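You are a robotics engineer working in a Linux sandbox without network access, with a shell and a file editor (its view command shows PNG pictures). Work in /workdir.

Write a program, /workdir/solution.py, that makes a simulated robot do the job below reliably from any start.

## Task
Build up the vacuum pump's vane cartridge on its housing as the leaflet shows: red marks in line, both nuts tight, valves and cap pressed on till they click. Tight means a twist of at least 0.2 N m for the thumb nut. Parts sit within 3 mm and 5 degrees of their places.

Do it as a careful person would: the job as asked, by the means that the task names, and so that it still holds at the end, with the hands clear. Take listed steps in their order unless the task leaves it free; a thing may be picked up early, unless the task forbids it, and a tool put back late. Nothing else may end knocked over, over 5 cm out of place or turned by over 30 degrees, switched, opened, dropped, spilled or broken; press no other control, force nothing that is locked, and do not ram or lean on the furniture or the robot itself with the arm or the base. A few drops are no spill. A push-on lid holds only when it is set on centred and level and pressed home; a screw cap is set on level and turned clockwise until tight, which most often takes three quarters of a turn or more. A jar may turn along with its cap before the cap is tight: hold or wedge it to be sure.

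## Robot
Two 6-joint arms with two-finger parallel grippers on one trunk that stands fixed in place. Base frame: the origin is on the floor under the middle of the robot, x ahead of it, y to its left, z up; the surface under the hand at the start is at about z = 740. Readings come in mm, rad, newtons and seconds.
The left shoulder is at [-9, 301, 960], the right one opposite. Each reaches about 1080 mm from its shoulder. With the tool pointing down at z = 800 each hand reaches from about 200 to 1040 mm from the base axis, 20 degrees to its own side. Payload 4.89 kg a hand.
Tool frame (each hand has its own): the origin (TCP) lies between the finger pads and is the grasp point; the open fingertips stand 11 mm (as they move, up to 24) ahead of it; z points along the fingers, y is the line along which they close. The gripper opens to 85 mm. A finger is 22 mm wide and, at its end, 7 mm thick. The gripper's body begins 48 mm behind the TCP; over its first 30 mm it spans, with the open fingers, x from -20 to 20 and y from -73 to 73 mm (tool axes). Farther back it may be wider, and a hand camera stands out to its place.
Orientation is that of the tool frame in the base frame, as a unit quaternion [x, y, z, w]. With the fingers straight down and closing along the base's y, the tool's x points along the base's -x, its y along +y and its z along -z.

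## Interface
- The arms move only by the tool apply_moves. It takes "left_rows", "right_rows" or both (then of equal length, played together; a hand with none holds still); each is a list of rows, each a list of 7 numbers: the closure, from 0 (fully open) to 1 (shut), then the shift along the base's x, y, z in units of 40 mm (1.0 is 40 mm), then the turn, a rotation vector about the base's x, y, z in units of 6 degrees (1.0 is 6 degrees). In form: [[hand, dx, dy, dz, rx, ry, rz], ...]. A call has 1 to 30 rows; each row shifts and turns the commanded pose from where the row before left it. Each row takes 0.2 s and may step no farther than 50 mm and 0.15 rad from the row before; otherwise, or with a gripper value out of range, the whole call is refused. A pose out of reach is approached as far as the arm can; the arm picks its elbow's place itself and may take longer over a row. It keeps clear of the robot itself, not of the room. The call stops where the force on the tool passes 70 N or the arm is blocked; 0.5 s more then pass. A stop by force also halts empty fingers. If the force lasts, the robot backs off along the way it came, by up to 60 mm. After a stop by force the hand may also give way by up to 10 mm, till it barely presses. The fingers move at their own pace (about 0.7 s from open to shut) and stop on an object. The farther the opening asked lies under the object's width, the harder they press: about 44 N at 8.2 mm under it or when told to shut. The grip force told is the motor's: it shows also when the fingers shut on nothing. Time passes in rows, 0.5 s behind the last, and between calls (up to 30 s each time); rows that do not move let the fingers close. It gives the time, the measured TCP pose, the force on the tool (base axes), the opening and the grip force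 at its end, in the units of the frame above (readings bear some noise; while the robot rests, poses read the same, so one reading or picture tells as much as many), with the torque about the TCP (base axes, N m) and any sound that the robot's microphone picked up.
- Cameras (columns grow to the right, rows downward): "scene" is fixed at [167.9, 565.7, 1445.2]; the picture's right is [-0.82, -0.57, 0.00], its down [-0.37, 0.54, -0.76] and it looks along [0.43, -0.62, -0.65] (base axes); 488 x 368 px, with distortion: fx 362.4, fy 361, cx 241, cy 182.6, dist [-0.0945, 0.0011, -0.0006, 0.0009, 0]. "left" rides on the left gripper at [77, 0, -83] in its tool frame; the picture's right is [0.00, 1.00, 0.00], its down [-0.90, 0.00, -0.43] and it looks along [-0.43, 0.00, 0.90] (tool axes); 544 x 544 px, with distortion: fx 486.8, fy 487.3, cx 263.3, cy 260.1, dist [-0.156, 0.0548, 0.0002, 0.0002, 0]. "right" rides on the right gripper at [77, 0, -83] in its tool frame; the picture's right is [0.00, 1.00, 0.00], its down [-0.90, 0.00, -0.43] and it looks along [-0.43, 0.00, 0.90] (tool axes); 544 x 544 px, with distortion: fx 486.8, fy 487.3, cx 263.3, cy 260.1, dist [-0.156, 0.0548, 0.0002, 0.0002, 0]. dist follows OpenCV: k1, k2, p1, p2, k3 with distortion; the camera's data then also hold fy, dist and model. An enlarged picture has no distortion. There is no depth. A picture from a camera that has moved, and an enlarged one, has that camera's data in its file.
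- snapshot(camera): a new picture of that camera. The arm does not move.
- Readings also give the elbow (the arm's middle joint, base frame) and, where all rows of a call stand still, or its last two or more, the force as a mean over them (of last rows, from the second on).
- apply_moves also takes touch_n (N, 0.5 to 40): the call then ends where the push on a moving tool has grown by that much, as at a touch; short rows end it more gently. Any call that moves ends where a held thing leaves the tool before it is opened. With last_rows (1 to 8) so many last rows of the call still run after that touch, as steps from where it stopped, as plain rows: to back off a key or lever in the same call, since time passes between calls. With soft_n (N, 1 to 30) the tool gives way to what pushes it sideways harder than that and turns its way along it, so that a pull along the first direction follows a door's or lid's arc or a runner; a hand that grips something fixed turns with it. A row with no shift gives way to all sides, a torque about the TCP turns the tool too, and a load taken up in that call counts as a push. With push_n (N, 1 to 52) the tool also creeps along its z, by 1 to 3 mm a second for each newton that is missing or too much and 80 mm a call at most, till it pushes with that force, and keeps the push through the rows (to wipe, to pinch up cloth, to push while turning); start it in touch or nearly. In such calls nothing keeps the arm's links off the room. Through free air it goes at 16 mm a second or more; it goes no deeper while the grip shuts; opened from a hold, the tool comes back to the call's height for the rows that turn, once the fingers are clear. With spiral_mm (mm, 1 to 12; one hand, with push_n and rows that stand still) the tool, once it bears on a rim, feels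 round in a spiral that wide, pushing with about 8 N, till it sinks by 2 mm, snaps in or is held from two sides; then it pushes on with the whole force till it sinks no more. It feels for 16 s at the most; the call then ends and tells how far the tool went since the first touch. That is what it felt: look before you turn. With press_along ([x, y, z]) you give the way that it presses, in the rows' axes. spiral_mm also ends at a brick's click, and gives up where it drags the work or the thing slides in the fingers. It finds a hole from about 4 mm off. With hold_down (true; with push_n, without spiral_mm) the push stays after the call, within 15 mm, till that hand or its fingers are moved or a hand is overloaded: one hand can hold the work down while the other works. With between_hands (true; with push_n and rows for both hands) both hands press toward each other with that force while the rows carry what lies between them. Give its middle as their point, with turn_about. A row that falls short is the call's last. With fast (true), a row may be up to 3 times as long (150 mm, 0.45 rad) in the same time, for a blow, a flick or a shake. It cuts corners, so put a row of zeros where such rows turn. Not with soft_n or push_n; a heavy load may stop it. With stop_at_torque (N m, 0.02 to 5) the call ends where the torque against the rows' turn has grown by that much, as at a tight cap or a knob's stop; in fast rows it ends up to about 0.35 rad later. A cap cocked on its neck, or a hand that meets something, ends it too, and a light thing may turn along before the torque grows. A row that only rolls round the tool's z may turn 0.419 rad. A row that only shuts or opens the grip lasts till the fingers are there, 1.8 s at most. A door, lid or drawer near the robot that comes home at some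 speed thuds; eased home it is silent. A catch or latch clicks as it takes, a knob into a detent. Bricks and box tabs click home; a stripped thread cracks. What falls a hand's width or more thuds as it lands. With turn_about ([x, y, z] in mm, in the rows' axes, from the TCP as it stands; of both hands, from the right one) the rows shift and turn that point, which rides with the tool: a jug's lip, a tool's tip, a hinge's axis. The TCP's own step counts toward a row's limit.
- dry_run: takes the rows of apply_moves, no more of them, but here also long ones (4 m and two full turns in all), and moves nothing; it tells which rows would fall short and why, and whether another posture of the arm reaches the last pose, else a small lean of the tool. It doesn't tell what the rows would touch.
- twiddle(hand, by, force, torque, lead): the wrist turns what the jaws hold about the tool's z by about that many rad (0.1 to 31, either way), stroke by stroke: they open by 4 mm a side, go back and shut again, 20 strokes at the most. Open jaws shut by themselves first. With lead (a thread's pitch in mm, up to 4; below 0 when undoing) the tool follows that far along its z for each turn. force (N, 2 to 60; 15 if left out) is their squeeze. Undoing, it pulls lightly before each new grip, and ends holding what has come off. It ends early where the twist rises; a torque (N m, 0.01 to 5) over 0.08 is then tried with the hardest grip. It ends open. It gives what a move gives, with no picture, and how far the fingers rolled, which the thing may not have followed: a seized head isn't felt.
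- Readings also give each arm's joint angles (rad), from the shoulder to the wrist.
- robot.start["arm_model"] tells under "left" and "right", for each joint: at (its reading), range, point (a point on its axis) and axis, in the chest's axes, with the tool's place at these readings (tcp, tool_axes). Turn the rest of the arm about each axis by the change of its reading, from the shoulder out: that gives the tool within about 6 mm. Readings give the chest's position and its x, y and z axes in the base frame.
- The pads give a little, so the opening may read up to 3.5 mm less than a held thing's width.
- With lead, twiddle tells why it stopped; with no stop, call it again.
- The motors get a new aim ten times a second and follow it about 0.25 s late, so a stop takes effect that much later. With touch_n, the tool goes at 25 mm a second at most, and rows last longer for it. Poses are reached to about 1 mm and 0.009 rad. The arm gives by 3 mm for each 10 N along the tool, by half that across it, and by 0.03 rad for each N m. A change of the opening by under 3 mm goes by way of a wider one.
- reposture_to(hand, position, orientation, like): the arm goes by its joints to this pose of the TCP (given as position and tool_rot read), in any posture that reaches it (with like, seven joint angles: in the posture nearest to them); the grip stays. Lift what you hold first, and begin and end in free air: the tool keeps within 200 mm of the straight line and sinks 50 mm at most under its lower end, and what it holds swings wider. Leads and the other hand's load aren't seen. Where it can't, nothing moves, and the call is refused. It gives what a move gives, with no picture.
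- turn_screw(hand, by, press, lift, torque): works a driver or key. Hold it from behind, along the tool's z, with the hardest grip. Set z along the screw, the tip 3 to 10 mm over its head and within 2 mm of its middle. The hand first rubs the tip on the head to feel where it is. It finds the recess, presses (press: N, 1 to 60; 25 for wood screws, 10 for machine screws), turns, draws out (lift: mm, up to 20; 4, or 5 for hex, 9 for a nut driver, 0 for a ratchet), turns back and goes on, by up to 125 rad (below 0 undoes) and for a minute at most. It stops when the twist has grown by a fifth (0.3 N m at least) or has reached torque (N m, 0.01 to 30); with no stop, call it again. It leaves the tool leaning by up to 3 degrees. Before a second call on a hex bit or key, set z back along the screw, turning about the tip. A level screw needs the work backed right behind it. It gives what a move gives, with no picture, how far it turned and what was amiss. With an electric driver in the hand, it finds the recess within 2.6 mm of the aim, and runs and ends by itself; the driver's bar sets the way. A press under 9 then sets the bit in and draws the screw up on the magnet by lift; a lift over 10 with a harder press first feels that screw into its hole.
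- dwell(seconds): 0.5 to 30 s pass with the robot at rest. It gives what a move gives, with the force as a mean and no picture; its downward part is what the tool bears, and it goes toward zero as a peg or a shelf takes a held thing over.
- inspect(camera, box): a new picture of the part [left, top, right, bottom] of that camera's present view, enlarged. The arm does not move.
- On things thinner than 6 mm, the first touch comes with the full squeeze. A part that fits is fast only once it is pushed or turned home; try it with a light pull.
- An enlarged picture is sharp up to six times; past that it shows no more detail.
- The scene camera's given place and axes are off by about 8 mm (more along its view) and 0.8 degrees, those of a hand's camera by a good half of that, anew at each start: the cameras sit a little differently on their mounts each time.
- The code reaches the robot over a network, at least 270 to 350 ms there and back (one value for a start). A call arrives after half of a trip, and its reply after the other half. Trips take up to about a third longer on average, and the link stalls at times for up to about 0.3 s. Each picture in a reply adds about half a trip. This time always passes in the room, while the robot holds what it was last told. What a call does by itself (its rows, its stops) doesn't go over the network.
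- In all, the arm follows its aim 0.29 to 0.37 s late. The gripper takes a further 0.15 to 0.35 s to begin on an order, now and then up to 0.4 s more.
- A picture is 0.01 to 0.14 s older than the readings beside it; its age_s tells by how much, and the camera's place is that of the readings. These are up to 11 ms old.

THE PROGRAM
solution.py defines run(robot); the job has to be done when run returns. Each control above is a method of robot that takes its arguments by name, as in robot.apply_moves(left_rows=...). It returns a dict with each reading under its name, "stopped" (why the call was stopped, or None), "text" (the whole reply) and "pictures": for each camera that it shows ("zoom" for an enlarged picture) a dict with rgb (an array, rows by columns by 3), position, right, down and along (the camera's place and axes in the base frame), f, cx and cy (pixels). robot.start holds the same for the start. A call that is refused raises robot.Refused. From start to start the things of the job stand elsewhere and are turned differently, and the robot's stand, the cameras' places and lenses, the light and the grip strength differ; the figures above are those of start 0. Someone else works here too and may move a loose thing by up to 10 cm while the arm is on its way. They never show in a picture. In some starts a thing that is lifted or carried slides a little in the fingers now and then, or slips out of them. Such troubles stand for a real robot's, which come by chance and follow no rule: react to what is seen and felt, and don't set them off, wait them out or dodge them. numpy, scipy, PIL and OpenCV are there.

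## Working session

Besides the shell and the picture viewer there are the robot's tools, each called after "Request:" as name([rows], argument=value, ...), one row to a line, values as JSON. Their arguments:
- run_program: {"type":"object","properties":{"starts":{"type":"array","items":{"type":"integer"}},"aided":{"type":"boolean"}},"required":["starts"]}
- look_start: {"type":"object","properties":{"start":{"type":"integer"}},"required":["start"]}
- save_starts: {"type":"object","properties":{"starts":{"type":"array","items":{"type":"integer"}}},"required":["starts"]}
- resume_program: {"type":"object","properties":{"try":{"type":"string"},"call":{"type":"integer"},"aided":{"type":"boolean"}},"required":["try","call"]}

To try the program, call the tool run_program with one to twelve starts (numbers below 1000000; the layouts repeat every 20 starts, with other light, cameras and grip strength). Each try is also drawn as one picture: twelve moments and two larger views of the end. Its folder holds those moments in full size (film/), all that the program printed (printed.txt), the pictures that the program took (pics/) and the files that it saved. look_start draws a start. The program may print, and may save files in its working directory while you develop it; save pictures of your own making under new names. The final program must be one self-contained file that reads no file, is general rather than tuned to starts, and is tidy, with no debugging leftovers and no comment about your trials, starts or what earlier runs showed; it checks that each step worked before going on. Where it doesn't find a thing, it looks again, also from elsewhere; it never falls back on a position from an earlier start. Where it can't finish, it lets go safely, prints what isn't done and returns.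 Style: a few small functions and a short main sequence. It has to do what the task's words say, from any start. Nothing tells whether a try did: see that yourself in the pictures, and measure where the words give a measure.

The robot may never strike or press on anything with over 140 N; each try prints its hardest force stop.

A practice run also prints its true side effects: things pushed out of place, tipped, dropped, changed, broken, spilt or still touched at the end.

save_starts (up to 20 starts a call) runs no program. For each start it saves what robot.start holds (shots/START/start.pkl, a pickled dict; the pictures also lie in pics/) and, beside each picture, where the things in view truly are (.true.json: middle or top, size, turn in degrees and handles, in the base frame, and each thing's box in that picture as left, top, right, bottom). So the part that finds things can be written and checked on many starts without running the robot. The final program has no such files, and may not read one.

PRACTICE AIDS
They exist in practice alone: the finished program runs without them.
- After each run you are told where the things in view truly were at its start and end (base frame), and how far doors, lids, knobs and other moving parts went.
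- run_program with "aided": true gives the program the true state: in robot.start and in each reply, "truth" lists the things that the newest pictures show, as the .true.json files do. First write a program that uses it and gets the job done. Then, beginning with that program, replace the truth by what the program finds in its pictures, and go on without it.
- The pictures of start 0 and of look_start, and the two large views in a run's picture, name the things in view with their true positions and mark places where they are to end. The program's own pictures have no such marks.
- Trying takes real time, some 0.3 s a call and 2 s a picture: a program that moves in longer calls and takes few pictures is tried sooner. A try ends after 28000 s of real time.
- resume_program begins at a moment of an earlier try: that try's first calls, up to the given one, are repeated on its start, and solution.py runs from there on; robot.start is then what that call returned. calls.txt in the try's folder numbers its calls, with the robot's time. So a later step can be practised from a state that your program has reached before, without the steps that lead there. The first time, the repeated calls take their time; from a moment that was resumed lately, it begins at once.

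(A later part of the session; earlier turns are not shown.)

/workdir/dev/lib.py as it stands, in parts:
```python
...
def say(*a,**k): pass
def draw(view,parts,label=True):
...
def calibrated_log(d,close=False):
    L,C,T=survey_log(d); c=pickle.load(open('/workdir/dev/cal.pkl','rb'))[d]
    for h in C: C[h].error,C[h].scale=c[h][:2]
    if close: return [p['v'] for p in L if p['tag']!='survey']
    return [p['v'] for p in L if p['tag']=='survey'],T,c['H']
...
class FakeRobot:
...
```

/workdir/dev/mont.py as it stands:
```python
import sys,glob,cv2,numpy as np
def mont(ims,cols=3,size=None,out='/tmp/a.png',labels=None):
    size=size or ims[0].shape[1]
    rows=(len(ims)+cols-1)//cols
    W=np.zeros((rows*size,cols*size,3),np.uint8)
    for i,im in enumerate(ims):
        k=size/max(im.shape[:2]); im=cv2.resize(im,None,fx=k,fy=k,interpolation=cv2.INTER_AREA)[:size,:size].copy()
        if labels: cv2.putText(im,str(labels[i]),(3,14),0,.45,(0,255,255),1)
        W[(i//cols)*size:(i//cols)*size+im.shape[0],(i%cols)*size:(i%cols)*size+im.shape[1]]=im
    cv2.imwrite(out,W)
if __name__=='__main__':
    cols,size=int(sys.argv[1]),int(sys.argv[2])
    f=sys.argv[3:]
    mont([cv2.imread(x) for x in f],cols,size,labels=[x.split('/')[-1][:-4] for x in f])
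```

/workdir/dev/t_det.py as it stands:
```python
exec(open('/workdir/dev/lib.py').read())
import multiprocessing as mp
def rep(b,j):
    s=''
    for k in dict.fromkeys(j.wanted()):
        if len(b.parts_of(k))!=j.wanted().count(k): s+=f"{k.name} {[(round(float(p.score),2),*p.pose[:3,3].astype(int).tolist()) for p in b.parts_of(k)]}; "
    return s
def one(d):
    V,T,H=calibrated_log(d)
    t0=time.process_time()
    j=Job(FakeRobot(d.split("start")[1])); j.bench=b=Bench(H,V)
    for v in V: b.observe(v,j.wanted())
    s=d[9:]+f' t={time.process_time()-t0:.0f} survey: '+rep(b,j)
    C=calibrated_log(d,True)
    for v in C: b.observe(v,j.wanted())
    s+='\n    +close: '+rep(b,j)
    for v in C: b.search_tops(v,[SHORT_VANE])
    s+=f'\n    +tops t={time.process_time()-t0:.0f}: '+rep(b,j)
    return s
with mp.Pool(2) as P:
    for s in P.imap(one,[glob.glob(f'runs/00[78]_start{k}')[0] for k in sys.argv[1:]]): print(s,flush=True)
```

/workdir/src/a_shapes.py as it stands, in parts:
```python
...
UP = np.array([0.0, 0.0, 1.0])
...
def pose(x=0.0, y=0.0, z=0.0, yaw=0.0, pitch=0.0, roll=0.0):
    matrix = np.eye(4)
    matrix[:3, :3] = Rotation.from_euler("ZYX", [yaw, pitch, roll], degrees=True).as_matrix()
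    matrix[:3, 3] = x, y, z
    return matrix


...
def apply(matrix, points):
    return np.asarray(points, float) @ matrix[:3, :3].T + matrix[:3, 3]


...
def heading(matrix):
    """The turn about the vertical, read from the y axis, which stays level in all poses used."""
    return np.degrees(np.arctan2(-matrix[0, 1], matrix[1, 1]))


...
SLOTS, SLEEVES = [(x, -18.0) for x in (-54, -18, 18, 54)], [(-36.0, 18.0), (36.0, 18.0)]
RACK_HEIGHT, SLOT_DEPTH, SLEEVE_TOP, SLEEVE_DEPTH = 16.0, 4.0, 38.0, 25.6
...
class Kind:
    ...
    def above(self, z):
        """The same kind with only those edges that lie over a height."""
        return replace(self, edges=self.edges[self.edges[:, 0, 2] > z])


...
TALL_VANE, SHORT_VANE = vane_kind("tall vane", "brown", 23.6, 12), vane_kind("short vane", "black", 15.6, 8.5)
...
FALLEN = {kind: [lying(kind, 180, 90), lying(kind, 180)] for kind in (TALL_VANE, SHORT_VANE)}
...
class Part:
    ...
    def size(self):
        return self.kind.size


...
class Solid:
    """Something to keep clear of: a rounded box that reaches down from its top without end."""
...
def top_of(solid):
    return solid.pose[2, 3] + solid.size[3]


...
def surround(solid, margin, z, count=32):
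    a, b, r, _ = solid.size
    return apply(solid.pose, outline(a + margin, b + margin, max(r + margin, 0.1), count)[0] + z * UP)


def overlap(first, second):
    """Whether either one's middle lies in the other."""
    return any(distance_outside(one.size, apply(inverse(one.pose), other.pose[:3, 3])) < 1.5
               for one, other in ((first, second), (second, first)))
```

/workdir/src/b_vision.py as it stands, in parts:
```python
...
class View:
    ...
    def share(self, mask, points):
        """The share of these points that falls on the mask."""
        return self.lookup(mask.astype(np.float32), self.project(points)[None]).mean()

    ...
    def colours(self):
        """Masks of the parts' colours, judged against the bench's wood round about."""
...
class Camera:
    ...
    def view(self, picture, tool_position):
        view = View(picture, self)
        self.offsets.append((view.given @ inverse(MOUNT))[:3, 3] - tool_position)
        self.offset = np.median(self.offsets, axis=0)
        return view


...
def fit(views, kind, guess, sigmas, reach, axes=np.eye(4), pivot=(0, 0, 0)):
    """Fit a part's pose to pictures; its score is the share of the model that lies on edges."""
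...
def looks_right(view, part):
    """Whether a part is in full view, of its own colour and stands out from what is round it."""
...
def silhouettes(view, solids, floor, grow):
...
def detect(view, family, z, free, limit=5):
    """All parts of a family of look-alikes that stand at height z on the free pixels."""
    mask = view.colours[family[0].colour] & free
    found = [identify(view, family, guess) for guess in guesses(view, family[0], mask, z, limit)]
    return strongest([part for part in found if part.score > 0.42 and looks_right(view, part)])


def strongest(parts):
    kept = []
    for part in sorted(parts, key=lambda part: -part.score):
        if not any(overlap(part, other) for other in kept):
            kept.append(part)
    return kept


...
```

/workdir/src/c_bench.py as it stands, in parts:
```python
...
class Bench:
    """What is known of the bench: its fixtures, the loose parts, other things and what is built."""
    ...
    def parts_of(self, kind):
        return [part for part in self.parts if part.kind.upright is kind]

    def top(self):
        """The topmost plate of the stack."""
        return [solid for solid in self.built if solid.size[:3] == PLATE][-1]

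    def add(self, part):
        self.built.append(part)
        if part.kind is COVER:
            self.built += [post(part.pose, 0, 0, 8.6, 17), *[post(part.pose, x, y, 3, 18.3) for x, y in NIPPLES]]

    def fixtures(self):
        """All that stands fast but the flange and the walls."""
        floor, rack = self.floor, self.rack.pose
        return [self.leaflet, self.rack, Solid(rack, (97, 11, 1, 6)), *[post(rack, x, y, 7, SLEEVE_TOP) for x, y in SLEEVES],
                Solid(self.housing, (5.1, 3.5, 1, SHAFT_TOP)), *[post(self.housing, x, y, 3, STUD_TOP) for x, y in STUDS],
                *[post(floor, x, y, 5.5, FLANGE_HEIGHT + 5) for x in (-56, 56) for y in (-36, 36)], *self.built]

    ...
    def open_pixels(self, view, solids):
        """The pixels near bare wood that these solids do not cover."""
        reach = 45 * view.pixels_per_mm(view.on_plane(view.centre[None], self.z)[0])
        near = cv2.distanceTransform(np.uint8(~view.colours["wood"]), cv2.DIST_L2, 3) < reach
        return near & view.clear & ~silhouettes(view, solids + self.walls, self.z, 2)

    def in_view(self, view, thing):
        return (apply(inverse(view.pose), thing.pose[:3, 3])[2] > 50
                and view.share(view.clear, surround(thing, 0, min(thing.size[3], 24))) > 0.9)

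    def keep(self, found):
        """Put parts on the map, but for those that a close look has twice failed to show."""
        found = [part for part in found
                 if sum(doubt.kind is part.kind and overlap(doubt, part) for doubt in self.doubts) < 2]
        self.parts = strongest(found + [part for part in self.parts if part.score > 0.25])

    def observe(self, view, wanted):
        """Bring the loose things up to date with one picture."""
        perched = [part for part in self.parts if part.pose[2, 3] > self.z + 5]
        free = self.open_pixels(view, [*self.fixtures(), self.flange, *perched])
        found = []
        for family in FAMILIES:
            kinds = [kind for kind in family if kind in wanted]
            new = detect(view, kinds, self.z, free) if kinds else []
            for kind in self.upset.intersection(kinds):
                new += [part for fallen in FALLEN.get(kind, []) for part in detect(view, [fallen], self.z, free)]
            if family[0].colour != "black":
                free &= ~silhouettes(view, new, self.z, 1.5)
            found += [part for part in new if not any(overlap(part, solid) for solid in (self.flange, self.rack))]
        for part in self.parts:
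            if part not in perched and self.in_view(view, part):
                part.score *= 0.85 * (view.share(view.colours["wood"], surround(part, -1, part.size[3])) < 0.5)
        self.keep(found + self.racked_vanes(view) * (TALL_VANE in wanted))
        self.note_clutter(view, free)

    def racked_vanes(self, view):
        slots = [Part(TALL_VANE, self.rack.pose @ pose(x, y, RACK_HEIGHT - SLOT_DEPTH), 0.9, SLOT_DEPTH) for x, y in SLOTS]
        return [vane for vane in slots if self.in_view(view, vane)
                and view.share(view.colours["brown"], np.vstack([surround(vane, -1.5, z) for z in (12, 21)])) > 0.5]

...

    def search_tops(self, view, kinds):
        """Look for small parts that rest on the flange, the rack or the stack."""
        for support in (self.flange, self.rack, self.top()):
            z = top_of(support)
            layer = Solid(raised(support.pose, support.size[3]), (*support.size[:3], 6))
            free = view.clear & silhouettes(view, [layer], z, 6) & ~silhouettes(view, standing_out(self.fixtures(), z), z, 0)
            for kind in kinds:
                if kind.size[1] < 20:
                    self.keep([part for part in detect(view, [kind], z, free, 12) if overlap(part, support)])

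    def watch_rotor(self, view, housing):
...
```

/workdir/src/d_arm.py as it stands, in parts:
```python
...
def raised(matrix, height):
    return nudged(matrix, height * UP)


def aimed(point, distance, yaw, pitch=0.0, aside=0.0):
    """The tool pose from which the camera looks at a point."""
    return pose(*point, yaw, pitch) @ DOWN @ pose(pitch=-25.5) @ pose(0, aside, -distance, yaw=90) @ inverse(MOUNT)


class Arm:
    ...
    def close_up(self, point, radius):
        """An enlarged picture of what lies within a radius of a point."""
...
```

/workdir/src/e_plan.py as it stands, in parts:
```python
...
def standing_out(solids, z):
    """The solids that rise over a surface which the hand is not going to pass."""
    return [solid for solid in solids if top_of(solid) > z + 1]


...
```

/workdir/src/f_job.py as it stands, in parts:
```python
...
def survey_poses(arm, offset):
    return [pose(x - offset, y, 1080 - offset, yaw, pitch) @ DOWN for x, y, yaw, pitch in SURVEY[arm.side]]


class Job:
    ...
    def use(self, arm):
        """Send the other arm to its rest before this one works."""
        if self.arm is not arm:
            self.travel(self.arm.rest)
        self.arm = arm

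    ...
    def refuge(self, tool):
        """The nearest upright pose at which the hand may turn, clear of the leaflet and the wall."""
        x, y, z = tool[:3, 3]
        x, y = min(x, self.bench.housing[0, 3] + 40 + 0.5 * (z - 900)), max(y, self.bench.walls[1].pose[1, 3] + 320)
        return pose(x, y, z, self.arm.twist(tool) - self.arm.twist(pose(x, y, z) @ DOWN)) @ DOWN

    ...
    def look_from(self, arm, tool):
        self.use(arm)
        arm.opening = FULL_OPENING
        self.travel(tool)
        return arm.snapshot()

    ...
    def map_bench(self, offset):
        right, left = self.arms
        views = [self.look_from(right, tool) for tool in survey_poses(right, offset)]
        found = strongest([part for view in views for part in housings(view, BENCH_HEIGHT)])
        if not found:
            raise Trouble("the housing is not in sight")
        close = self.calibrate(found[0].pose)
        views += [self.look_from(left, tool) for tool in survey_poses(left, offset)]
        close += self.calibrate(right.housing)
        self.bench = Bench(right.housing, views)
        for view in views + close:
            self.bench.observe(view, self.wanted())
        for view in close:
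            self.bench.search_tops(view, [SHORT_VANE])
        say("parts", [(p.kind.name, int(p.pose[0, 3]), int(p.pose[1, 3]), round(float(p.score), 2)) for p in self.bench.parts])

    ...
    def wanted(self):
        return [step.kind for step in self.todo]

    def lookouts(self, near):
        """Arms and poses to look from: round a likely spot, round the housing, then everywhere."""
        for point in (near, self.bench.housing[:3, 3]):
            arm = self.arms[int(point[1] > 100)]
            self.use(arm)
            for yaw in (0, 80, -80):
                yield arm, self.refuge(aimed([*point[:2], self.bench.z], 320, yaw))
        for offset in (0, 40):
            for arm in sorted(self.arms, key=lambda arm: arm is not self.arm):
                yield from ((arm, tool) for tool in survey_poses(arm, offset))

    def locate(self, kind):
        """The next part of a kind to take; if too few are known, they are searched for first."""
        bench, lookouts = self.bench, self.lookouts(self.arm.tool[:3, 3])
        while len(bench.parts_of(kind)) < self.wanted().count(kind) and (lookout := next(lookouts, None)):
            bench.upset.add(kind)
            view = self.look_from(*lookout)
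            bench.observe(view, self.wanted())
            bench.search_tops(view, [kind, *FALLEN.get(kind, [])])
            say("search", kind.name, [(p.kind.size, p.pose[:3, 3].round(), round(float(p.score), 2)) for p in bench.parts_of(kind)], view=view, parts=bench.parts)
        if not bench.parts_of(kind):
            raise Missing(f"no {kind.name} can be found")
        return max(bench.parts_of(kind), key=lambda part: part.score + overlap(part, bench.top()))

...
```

```bash
cd /workdir && cat dev/src_v1/c_bench.py | sed -n 42,125p; diff dev/src_v1/a_shapes.py src/a_shapes.py | grep '^<' | head -70
```

```text
class Bench:
    """What is known of the bench: its fixtures, the loose parts, other things and what is built."""

    def __init__(self, housing, views):
        self.housing, self.z = housing, housing[2, 3] - HOUSING_HEIGHT
        self.floor = housing @ pose(z=-HOUSING_HEIGHT)
        self.flange = Solid(self.floor, (64, 44, 3, FLANGE_HEIGHT))
        self.leaflet, self.walls = find_leaflet(views, self.floor), find_walls(views, self.z)
        racks = [rack for view in views for rack in detect(view, [RACK], self.z, self.open_pixels(view, [self.leaflet]))]
        self.rack = max(racks, key=lambda rack: rack.score, default=None)
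        self.parts, self.clutter, self.built = [], [], []

    def fixtures(self):
        """All that stands fast but the flange and the walls."""
        floor, rack = self.floor, self.rack.pose
        return [self.leaflet, self.rack, Solid(rack, (97, 11, 1, 6)), *[post(rack, x, 18, 7, 38) for x in (-36, 36)],
                Solid(floor, (*PLATE, HOUSING_HEIGHT)), Solid(self.housing, (5.1, 3.5, 1, SHAFT_TOP)),
                *[post(self.housing, x, y, 3, STUD_TOP) for x, y in STUDS],
                *[post(floor, x, y, 5.5, FLANGE_HEIGHT + 5) for x in (-56, 56) for y in (-36, 36)], *self.built]

    def obstacles(self, but=None):
        loose = [thing for thing in self.parts + self.clutter if but is None or not overlap(thing, but)]
        return [*self.fixtures(), self.flange, *self.walls, *loose]

    def open_pixels(self, view, solids):
        """The pixels near bare wood that these solids do not cover."""
        reach = 45 * view.pixels_per_mm(view.on_plane(view.centre[None], self.z)[0])
        near = cv2.distanceTransform(np.uint8(~view.colours["wood"]), cv2.DIST_L2, 3) < reach
        return near & view.clear & ~silhouettes(view, solids + self.walls, self.z, 2)

    def in_view(self, view, thing):
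        return (apply(inverse(view.pose), thing.pose[:3, 3])[2] > 50
                and view.share(view.clear, surround(thing, 0, min(thing.size[3], 24))) > 0.9)

    def observe(self, view):
        """Bring the loose things up to date with one picture."""
        racked = [part for part in self.parts if overlap(part, self.rack)]
        free = self.open_pixels(view, [*self.fixtures(), self.flange, *racked])
        found = []
        for family in FAMILIES:
            new = detect(view, family, self.z, free)
            if family[0].colour != "black":
                free &= ~silhouettes(view, new, self.z, 1.5)
            found += [part for part in new if not any(overlap(part, solid) for solid in (self.flange, self.rack))]
        for part in self.parts:
            if part not in racked and self.in_view(view, part):
                part.score *= 0.85 * (view.share(view.colours["wood"], surround(part, -1, part.size[3])) < 0.5)
        self.parts = strongest(found + [part for part in self.parts if part.score > 0.25])
        self.note_clutter(view, free)

    def note_clutter(self, view, free):
        """Keep as an obstacle whatever else lies on the wood."""
        scale = view.pixels_per_mm(view.on_plane(view.centre[None], self.z)[0])
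        rest = free & ~view.colours["wood"] & ~silhouettes(view, [*self.fixtures(), self.flange, *self.parts], self.z, 5)
        rest = cv2.morphologyEx(np.uint8(rest), cv2.MORPH_OPEN, np.ones((int(3 * scale) + 1,) * 2))
        self.clutter = [thing for thing in self.clutter if not self.in_view(view, thing)]
        for contour in cv2.findContours(rest, cv2.RETR_EXTERNAL, cv2.CHAIN_APPROX_SIMPLE)[0]:
            (x, y), (length, width), yaw = cv2.minAreaRect(np.float32(view.on_plane(contour[:, 0], self.z)[:, :2]))
            thing = Solid(pose(x, y, self.z, yaw), (length / 2, width / 2, 1, min(60, 1.5 * min(length, width))))
            if max(length, width) < 120 and view.share(view.colours["wood"], surround(thing, 4, 0)) > 0.6:
                self.clutter.append(thing)

    def search_flange(self, view):
        """Look for small parts that stand on the housing's flange."""
        free = silhouettes(view, [self.flange], self.z, 8) & ~silhouettes(view, self.fixtures(), self.z, 0)
        for kind in (SHORT_VANE, TALL_VANE):
            found = detect(view, [kind], self.z + FLANGE_HEIGHT, free, 25)
            self.parts = strongest(self.parts + [part for part in found if overlap(part, self.flange)])
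< from dataclasses import dataclass
< from functools import cache, cached_property
< STUD_TOP, SHAFT_TOP, HOUSING_HEIGHT, FLANGE_HEIGHT, RACK_HEIGHT = 87.2, 57.0, 40.0, 12.0, 16.0
<     size: tuple        # half length, half width, corner radius, height
<     period: float      # the turn after which it looks the same; 0 for round parts
<     count: int = 1
<     bite: float = 6.0  # how far the fingertips reach down its sides
< def round_kind(name, colour, r, height, chamfer, *more, **rest):
<     edges = np.vstack([prism(r, r, r, 0.3, height - chamfer, 40), *more])
<     return Kind(name, colour, (r, r, r, height), 0, edges, **rest)
< def vane_kind(name, colour, height):
<     return Kind(name, colour, (6.25, 1.95, 0.5, height), 180, prism(6.25, 1.95, 0.5, 0.6, height - 1.2, 32), 2)
< SEAL = round_kind("shaft seal", "red", 11, 8, 0.3, mark(0, 0, 7.3, 6.6, 24), bite=4.5)
< TALL_ROTOR, SHORT_ROTOR = (Kind(name, "steel", (17.7, 17.7, 17.7, h), 180, rotor_edges(h), bite=11)
< TALL_STATOR, SHORT_STATOR = (Kind(name, "steel", (*PLATE, h), 360, plate_edges(h, mark(0, 3.3, h, 22.1, 32)), bite=12)
<                              for name, h in (("tall stator", 24.0), ("short stator", 16.0)))
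< TALL_VANE, SHORT_VANE = vane_kind("tall vane", "brown", 23.6), vane_kind("short vane", "black", 15.6)
<                     plate_edges(10, mark(0, 0, 10, 6.8, 16), mark(0, 22, 10, 2.75)), bite=8)
<                          *[mark(x, y, 18.3, 3) for x, y in NIPPLES]), bite=10)
<                         rim(1.6, 1.6, 1.6, 0, 16, -UP)]), 2, bite=10)
< COLLAR = round_kind("spacer collar", "black", 8, 10, 0.3, mark(0, 0, 10, 3.9, 16), count=2, bite=7)
< NUT = round_kind("thumb nut", "brass", 12.2, 15, 0.3, mark(0, 0, 15, 3.9, 16), count=2, bite=8)
< CAP = round_kind("bearing cap", "blue", 12.1, 11.5, 0.9)
< VALVE = round_kind("exhaust valve", "green", 7, 12, 0.9, count=2)
<             np.vstack([rim(75, 34, 0.5, RACK_HEIGHT, 96), *[mark(x, 18, 38, 6, 12) for x in (-36, 36)],
<                        *[mark(x, -18, RACK_HEIGHT, 0.2, 12, 7, 2.5) for x in (-54, -18, 18, 54)]]))
```

```bash
cd /workdir && cat > /tmp/t1.py <<'EOF'
exec(open('/workdir/dev/lib.py').read())
d=glob.glob(f'runs/00[78]_start{sys.argv[1]}')[0]
V,T,H=calibrated_log(d)
j=Job(FakeRobot(d.split("start")[1])); j.bench=b=Bench(H,V)
print(H[:3,3], b.rack.pose[:3,3], heading(b.rack.pose), b.rack.score)
print([(t['name'],t['centre']) for t in T])
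ims=[]
for v in V:
    b.observe(v,j.wanted()); ims.append(draw(v,b.parts+[b.rack]))
mont(ims,3,544)
EOF
export OMP_NUM_THREADS=1 OPENBLAS_NUM_THREADS=1; python3 /tmp/t1.py 3
```

```text
[716. -60. 780.] [ 745.64 -259.54  740.  ] -89.94507901927084 0.8234532256377689
[('shaft seal', [802.0, -173.0, 744.0]), ('tall rotor', [553.0, 241.0, 752.0]), ('tall stator', [606.0, 116.0, 752.0]), ('tall vane', [728.0, -206.0, 764.0]), ('tall vane', [728.0, -242.0, 764.0]), ('short rotor', [418.0, 7.0, 748.0]), ('short stator', [684.0, 261.0, 748.0]), ('short vane', [609.0, 33.0, 748.0]), ('short vane', [618.0, -385.0, 748.0]), ('middle plate', [732.0, 139.0, 745.0]), ('end cover', [539.0, -259.0, 749.0]), ('dowel pin', [764.0, -224.0, 794.0]), ('spacer collar', [567.0, -29.0, 745.0]), ('dowel pin', [764.0, -296.0, 794.0]), ('spacer collar', [516.0, -127.0, 745.0]), ('thumb nut', [800.0, -17.0, 747.0]), ('exhaust valve', [777.0, -77.0, 746.0])]
```

View /tmp/a.png

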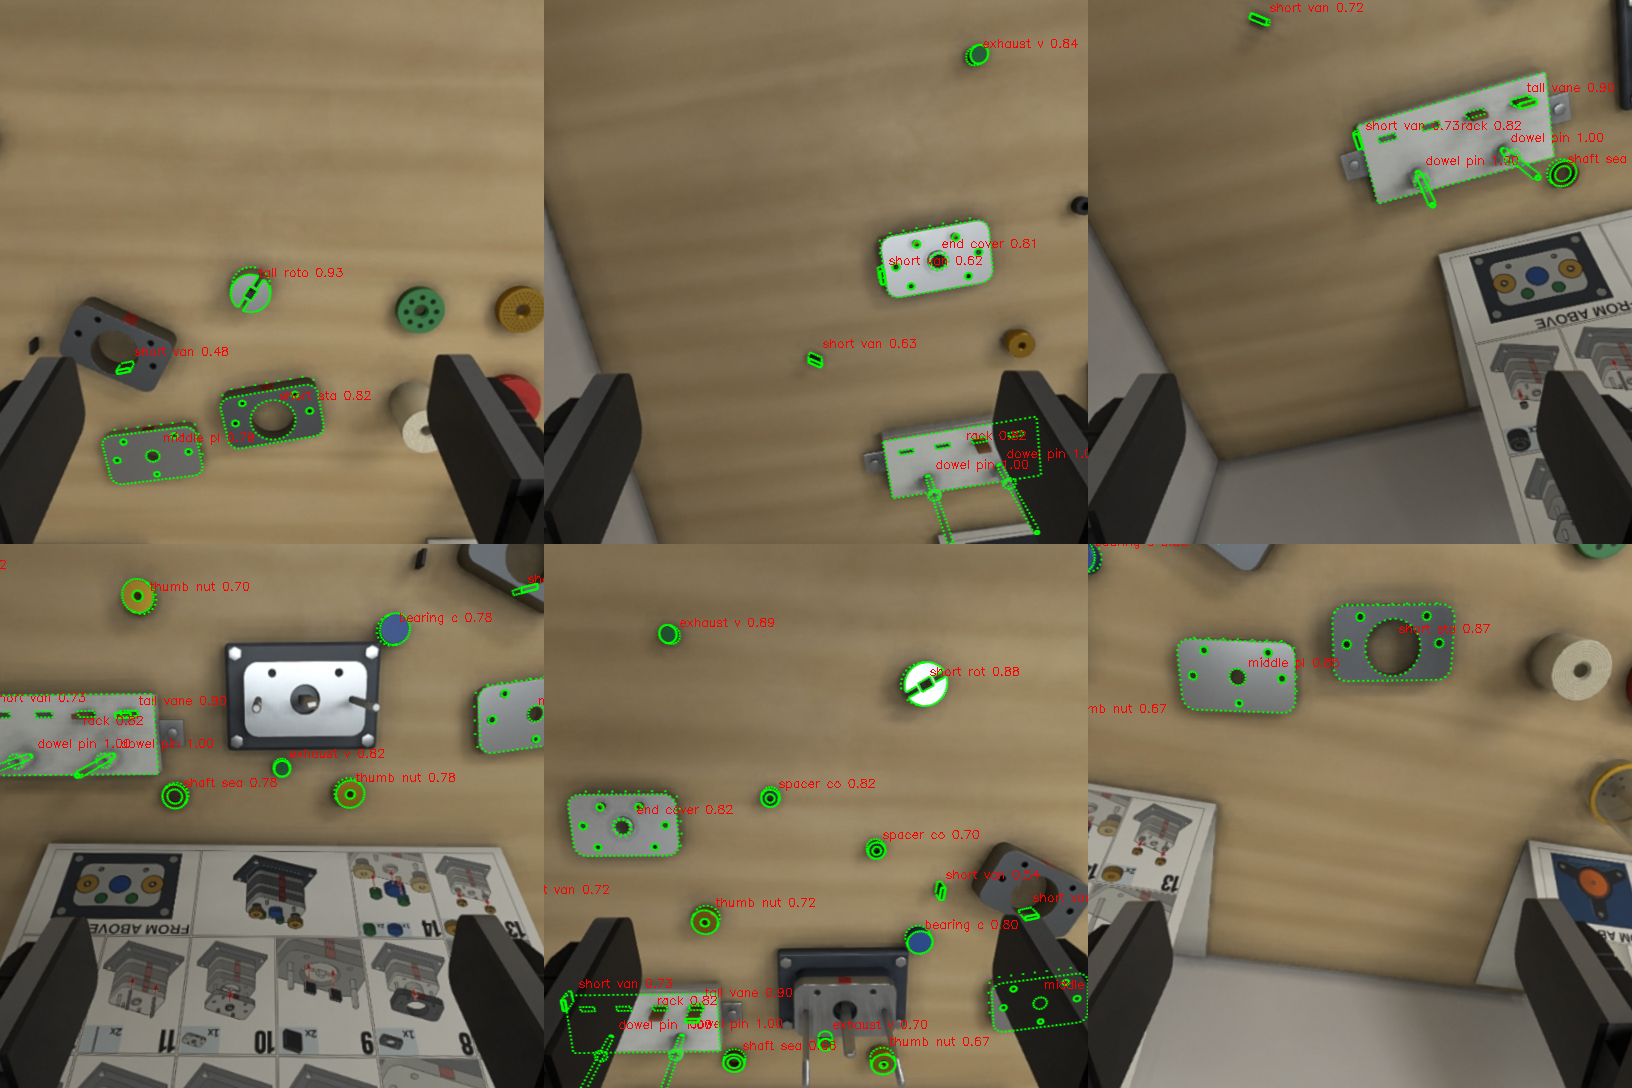

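```bash
cd /workdir && cat > /tmp/t1.py <<'EOF'
exec(open('/workdir/dev/lib.py').read())
import multiprocessing as mp
def one(k):
    d=glob.glob(f'runs/00[78]_start{k}')[0]
    V,T,H=calibrated_log(d)
    b=Bench(H,V); s=''
    for v in V:
        slots = [Part(TALL_VANE, b.rack.pose @ pose(x, y, RACK_HEIGHT - SLOT_DEPTH), 0.9, SLOT_DEPTH) for x, y in SLOTS]
        r=[(f"{v.share(v.colours['brown'], np.vstack([surround(p, -1.5, z) for z in (12, 21)])):.2f}/{fit([v],TALL_VANE.above(8),p.pose,(1,1,0,0,0,3),1.5).score:.2f}" if b.in_view(v,p) else '-') for p in slots]
        if set(r)!={'-'}: s+=' | '+' '.join(r)
    return f'{k} '+s
with mp.Pool(2) as P:
    for s in P.imap(one,range(1,17)): print(s,flush=True)
EOF
export OMP_NUM_THREADS=1 OPENBLAS_NUM_THREADS=1; python3 /tmp/t1.py
```

```text
1  | - - 0.00/0.00 0.00/0.00 | 0.98/0.64 0.99/0.65 0.00/0.41 0.00/0.42 | 0.09/0.62 0.11/0.55 0.00/0.24 - | 0.20/0.35 - - -
2  | - - 0.00/0.01 0.00/0.02 | 0.86/0.70 0.41/0.67 0.00/0.41 0.00/0.42 | 0.29/0.62 0.35/0.70 0.00/0.35 - | 0.23/0.56 - - -
3  | - - 0.00/0.00 0.00/0.01 | 0.83/0.78 0.46/0.74 0.00/0.42 0.00/0.42 | 0.42/0.66 0.46/0.68 0.00/0.31 - | 0.34/0.58 - - -
4  | - - 0.00/0.00 - | 0.84/0.82 0.55/0.65 0.00/0.04 0.00/0.04 | 0.46/0.64 0.54/0.64 0.00/0.29 -
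5  | - - 0.00/0.02 0.00/0.01 | 0.81/0.71 0.90/0.73 0.00/0.41 0.00/0.42 | 0.62/0.67 0.91/0.72 0.00/0.41 - | 0.21/0.57 0.15/0.55 - -
6  | - - 0.00/0.03 0.00/0.02 | 0.94/0.70 0.60/0.65 0.00/0.40 0.00/0.42 | 0.97/0.79 0.68/0.83 0.00/0.36 - | 0.78/0.66 - - -
7  | 0.71/0.61 0.67/0.64 0.00/0.00 0.00/0.00 | 0.87/0.73 0.61/0.73 0.00/0.38 0.00/0.35
8  | - - 0.00/0.01 0.00/0.03 | 0.92/0.65 0.76/0.70 0.00/0.40 0.00/0.43 | 0.56/0.69 0.65/0.72 0.00/0.27 - | 0.69/0.63 0.30/0.67 - -
9  | - - 0.00/0.01 0.00/0.00 | 0.98/0.65 0.87/0.68 0.00/0.40 0.00/0.43 | 0.97/0.79 0.35/0.80 0.00/0.37 - | 0.79/0.57 0.67/0.56 - -
10  | - - 0.00/0.03 0.00/0.03 | 0.76/0.60 0.84/0.61 0.00/0.40 0.00/0.41 | 0.47/0.66 0.38/0.73 0.00/0.19 - | 0.43/0.56 0.43/0.54 - -
11  | - 0.31/0.60 0.00/0.02 0.00/0.00 | 0.56/0.66 0.47/0.69 0.00/0.42 0.00/0.40 | 0.35/0.76 0.16/0.74 - -
12  | - 0.52/0.57 - - | 0.71/0.58 0.79/0.60 0.00/0.04 0.00/0.04 | 0.80/0.57 0.63/0.56 0.00/0.23 -
13  | - - 0.00/0.00 0.00/0.00 | 0.63/0.68 0.56/0.70 0.00/0.40 0.00/0.42 | 0.07/0.79 0.00/0.76 0.00/0.24 - | 0.19/0.34 0.15/0.30 - -
14  | 0.31/0.61 0.45/0.62 0.00/0.00 0.00/0.00 | 0.56/0.75 0.60/0.74 0.00/0.39 0.00/0.35
15  | - 0.17/0.60 0.00/0.00 0.00/0.00 | 0.88/0.79 0.49/0.65 0.00/0.04 0.00/0.05 | 0.43/0.85 0.34/0.84 0.00/0.23 -
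16  | - 0.46/0.52 0.00/0.00 0.00/0.00 | 0.62/0.59 0.62/0.62 0.00/0.05 0.00/0.03 | 0.41/0.67 0.44/0.76 0.00/0.00 0.00/0.00
```

```bash
cd /workdir && python3 - <<'EOF'
import re
p='src/c_bench.py'; s=open(p).read()
s=s.replace('for z in (12, 21)])) > 0.5]','for z in (12, 21)])) > 0.2]')
open(p,'w').write(s)
p='src/b_vision.py'; s=open(p).read()
s=s.replace('''    return strongest([part for part in found if part.score > 0.42 and looks_right(view, part)])''','''    return strongest([part for part in found if part.score > 0.42 and looks_right(view, part)
                      and view.share(free, np.vstack([surround(part, -1, z) for z in (1, part.size[3])])) > 0.6])''')
open(p,'w').write(s)
EOF
export OMP_NUM_THREADS=1 OPENBLAS_NUM_THREADS=1; time python3 dev/t_det.py 1 2 3 4 5 7 9 12; cat > /tmp/t1.py <<'EOF'
exec(open('/workdir/dev/lib.py').read())
d=glob.glob(f'runs/00[78]_start{sys.argv[1]}')[0]
V,T,H=calibrated_log(d)
j=Job(FakeRobot(d.split("start")[1])); j.bench=b=Bench(H,V)
print([(t['name'],t['centre']) for t in T])
ims=[]
for v in V:
    b.observe(v,j.wanted()); ims.append(draw(v,b.parts+[b.rack]))
mont(ims,3,544)
EOF
python3 /tmp/t1.py 12
```

```text
start1 t=18 survey: tall stator []; 
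    +close: tall stator []; 
    +tops t=33: tall stator []; short vane [(0.68, 710, -120, 752), (0.56, 647, -221, 740), (0.42, 738, -117, 752), (0.37, 575, 96, 740)]; 
start2 t=21 survey: short vane [(0.65, 603, -21, 740)]; 
    +close: short vane [(0.65, 603, -21, 740)]; 
    +tops t=36: 
start3 t=19 survey: tall stator []; short vane [(0.72, 618, -384, 740), (0.54, 607, 32, 740), (0.41, 632, 118, 740)]; 
    +close: tall stator []; short vane [(0.72, 618, -384, 740), (0.54, 607, 32, 740), (0.41, 632, 118, 740)]; thumb nut [(0.72, 634, -191, 740)]; 
    +tops t=37: tall stator []; short vane [(0.72, 618, -384, 740), (0.54, 607, 32, 740), (0.41, 632, 118, 740)]; thumb nut [(0.72, 634, -191, 740)]; 
start4 t=26 survey: short stator []; 
    +close: short stator []; 
    +tops t=47: short stator []; 
start5 t=21 survey: tall stator []; short vane [(0.82, 489, -383, 740), (0.64, 602, -442, 740), (0.43, 678, 121, 740)]; 
    +close: tall stator []; short vane [(0.82, 489, -383, 740), (0.64, 602, -442, 740), (0.43, 678, 121, 740)]; 
    +tops t=36: tall stator []; short vane [(0.82, 489, -383, 740), (0.64, 602, -442, 740), (0.43, 678, 121, 740), (0.42, 738, -116, 752)]; 
start7 t=21 survey: thumb nut [(0.67, 685, -440, 740)]; 
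    +close: thumb nut [(0.67, 685, -440, 740)]; 
    +tops t=39: short vane [(0.63, 488, -295, 740), (0.6, 811, -293, 740), (0.54, 710, -163, 780), (0.43, 727, -216, 752)]; thumb nut [(0.67, 685, -440, 740)]; 
start9 t=19 survey: short vane [(0.76, 509, -437, 740)]; 
    +close: short vane [(0.76, 509, -437, 740)]; 
    +tops t=39: short vane [(0.82, 677, -23, 752), (0.76, 509, -437, 740), (0.44, 721, -54, 780)]; 
start12 t=23 survey: short vane []; 
    +close: short vane []; 
    +tops t=39: short vane []; 
[('shaft seal', [835.0, 161.0, 744.0]), ('tall rotor', [512.0, 6.0, 752.0]), ('tall stator', [690.0, -124.0, 752.0]), ('tall vane', [828.0, -206.0, 764.0]), ('tall vane', [828.0, -242.0, 764.0]), ('short rotor', [695.0, 106.0, 748.0]), ('short stator', [650.0, 262.0, 748.0]), ('short vane', [614.0, -256.0, 748.0]), ('short vane', [943.0, -333.0, 748.0]), ('middle plate', [924.0, 240.0, 745.0]), ('end cover', [528.0, -96.0, 749.0]), ('dowel pin', [864.0, -224.0, 794.0]), ('spacer collar', [609.0, -197.0, 745.0]), ('dowel pin', [864.0, -296.0, 794.0]), ('spacer collar', [622.0, -273.0, 745.0]), ('thumb nut', [687.0, -362.0, 747.0]), ('exhaust valve', [788.0, -258.0, 746.0]), ('thumb nut', [891.0, -362.0, 747.0]), ('exhaust valve', [794.0, -183.0, 746.0])]
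real	2m50.166s
user	5m2.926s
sys	0m6.085s
```

View /tmp/a.png

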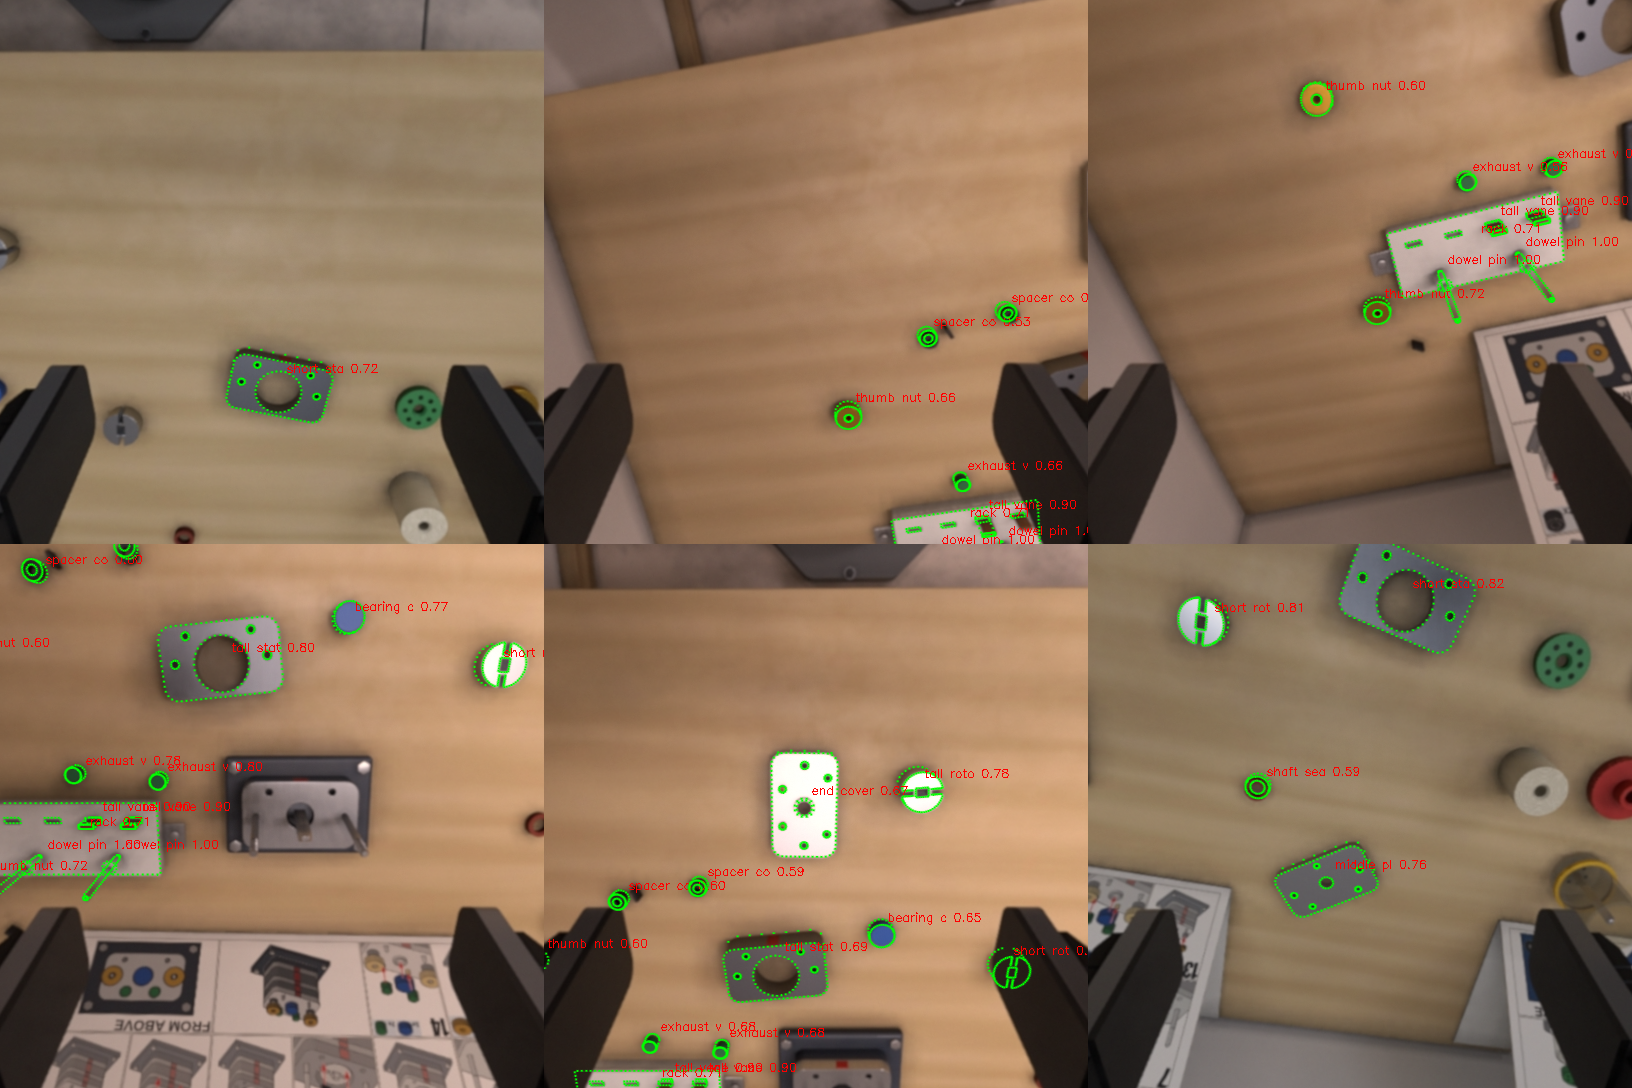

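```bash
cd /workdir && python3 - <<'EOF'
p='src/c_bench.py'; s=open(p).read()
s=s.replace('''        free = self.open_pixels(view, [*self.fixtures(), self.flange, *perched])
        found = []
''','''        free = self.open_pixels(view, [*self.fixtures(), self.flange, *perched])
        for part in self.parts:
            if self.in_view(view, part) and view.share(free, surround(part, -1, part.size[3])) > 0.8:
                part.score *= 0.85 * (view.share(view.colours["wood"], surround(part, -1, part.size[3])) < 0.5)
        found = []
''')
s=s.replace('''        for part in self.parts:
            if part not in perched and self.in_view(view, part):
                part.score *= 0.85 * (view.share(view.colours["wood"], surround(part, -1, part.size[3])) < 0.5)
''','')
s=s.replace('''    def search_tops(self, view, kinds):
        """Look for small parts that rest on the flange, the rack or the stack."""
        for support in (self.flange, self.rack, self.top()):
            z = top_of(support)
            layer = Solid(raised(support.pose, support.size[3]), (*support.size[:3], 6))
            free = view.clear & silhouettes(view, [layer], z, 6) & ~silhouettes(view, standing_out(self.fixtures(), z), z, 0)
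            for kind in kinds:
                if kind.size[1] < 20:
                    self.keep([part for part in detect(view, [kind], z, free, 12) if overlap(part, support)])
''','''    def search_top(self, view, support, kinds):
        """Look for small parts that rest on the flange, the rack or the stack."""
        z = top_of(support)
        layer = Solid(raised(support.pose, support.size[3]), (*support.size[:3], 16))
        free = view.clear & silhouettes(view, [layer], z, 6) & ~silhouettes(view, standing_out(self.fixtures(), z), z, 0)
        self.keep([part for kind in kinds if kind.size[1] < 20 for part in detect(view, [kind], z, free, 12)
                   if part.score > 0.56 and overlap(part, support)])
''')
open(p,'w').write(s)
p='src/f_job.py'; s=open(p).read()
s=s.replace("self.bench.search_tops(view, [SHORT_VANE])","self.bench.search_top(view, self.bench.flange, [SHORT_VANE])")
old=s[s.index("    def lookouts(self, near):"):s.index("        if not bench.parts_of(kind):\n            raise Missing")]
new='''    def lookouts(self, kind):
        """Arms and poses to look from: round the hand, at unknown things, round the housing, everywhere."""
        unknown = [thing.pose for thing in self.bench.clutter if abs(thing.size[0] - kind.size[0]) < 12 and thing.pose[1, 3] < 330]
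        spots = [(self.arm.tool, (0,)), *[(spot, (0,)) for spot in unknown], (self.bench.housing, (0, 80, -80))]
        for spot, yaws in spots:
            arm = self.arms[int(spot[1, 3] > 100)]
            self.use(arm)
            yield from ((arm, self.refuge(aimed([*spot[:2, 3], self.bench.z], 320, yaw))) for yaw in yaws)
        for offset in (0, 40):
            for arm in sorted(self.arms, key=lambda arm: arm is not self.arm):
                yield from ((arm, tool) for tool in survey_poses(arm, offset))

    def search(self, view, kind):
        """Go over a picture for a kind in any posture, enlarging the fixtures and what is unknown."""
        arm, bench = self.arm, self.bench
        bench.upset.add(kind)
        bench.observe(view, self.wanted())
        say("search", kind.name, [(p.kind.size, p.pose[:3, 3].round(), round(float(p.score), 2)) for p in bench.parts_of(kind)], view=view, parts=bench.parts)
        for thing in [*bench.clutter, bench.flange, bench.rack]:
            if self.lacks(kind) and bench.in_view(view, thing):
                close = arm.close_up(apply(thing.pose, 10 * UP), max(thing.size[:2]) + 35)
                bench.observe(close, self.wanted())
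                for support in {bench.flange: (bench.flange, bench.top()), bench.rack: (bench.rack,)}.get(thing, ()):
                    bench.search_top(close, support, [kind, *FALLEN.get(kind, [])])
                say("search", kind.name, [(p.kind.size, p.pose[:3, 3].round(), round(float(p.score), 2)) for p in bench.parts_of(kind)], view=close, parts=bench.parts)

    def lacks(self, kind):
        return len(self.bench.parts_of(kind)) < self.wanted().count(kind)

    def locate(self, kind):
        """The next part of a kind to take; if too few are known, they are searched for first."""
        bench, lookouts = self.bench, self.lookouts(kind)
        while self.lacks(kind) and (lookout := next(lookouts, None)):
            self.search(self.look_from(*lookout), kind)
'''
s=s.replace(old,new)
s=s.replace('''        self.bench.observe(view, self.wanted())
        parts = sorted(''','''        self.bench.observe(view, self.wanted())
        if step.kind in self.bench.upset:
            self.bench.observe(arm.close_up(apply(part.pose, 5 * UP), part.size[0] + 35), self.wanted())
        parts = sorted(''')
open(p,'w').write(s)
EOF
sed -i 's/b.search_tops(v,\[SHORT_VANE\])/b.search_top(v,b.flange,[SHORT_VANE])/' dev/t_det.py dev/t_plan.py
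sed -i "s/^    return s$/    return s+' clutter '+str([(*c.pose[:2,3].astype(int).tolist(),int(2*c.size[0]),int(2*c.size[1])) for c in b.clutter])/" dev/t_det.py; sed -i "0,/^    return s+' clutter.*$/s//    return s/" dev/t_det.py
export OMP_NUM_THREADS=1 OPENBLAS_NUM_THREADS=1; time python3 dev/t_det.py 1 2 3 9 12 13
```

```text
start1 t=18 survey: tall stator []; 
    +close: tall stator []; 
    +tops t=32: tall stator []; short vane [(0.68, 710, -120, 752), (0.56, 647, -221, 740), (0.37, 575, 96, 740)];  clutter [(616, 123, 73, 32), (575, 402, 42, 47), (781, 490, 33, 65), (682, 384, 36, 11), (680, 425, 48, 48), (662, 84, 36, 80)]
start2 t=20 survey: short vane [(0.65, 603, -21, 740)]; 
    +close: short vane [(0.65, 603, -21, 740)]; 
    +tops t=33: short vane [(0.65, 603, -21, 740)];  clutter [(577, 403, 47, 48), (650, 65, 6, 14), (787, 487, 61, 25), (679, 427, 48, 48), (682, 384, 38, 14), (650, 67, 19, 7)]
start3 t=15 survey: tall stator []; short vane [(0.72, 618, -384, 740), (0.54, 607, 32, 740), (0.41, 632, 118, 740)]; 
    +close: tall stator []; short vane [(0.72, 618, -384, 740), (0.54, 607, 32, 740), (0.41, 632, 118, 740)]; 
    +tops t=28: tall stator []; short vane [(0.72, 618, -384, 740), (0.54, 607, 32, 740), (0.41, 632, 118, 740)];  clutter [(612, 112, 102, 73), (575, 402, 43, 48), (585, 110, 49, 97), (784, 488, 64, 28), (686, 383, 34, 11), (680, 426, 48, 49), (643, 137, 15, 41)]
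start9 t=17 survey: short vane [(0.76, 509, -437, 740)]; 
    +close: short vane [(0.76, 509, -437, 740)]; 
    +tops t=32:  clutter [(578, 404, 48, 47), (776, 493, 4, 5), (786, 487, 61, 25), (679, 426, 49, 49), (681, 384, 38, 13)]
start12 t=25 survey: short vane []; 
    +close: short vane []; 
    +tops t=37: short vane [];  clutter [(948, -331, 13, 12), (613, -258, 18, 7), (331, -261, 13, 33), (865, 505, 21, 57), (793, 427, 47, 49), (778, 382, 11, 4), (782, 489, 68, 39), (763, 387, 4, 4), (674, 403, 49, 47)]
start13 t=20 survey: short stator []; 
    +close: short stator []; short vane [(0.87, 498, -405, 740), (0.63, 701, 13, 740), (0.35, 700, 10, 740)]; 
    +tops t=36: short stator []; short vane [(0.87, 498, -405, 740), (0.63, 701, 13, 740), (0.35, 700, 10, 740)];  clutter [(657, 127, 65, 97), (576, 399, 42, 47), (662, 115, 62, 73), (786, 487, 61, 26), (680, 426, 48, 48), (682, 383, 37, 14), (670, 126, 44, 106)]
real	1m45.175s
user	3m14.521s
sys	0m5.928s
```

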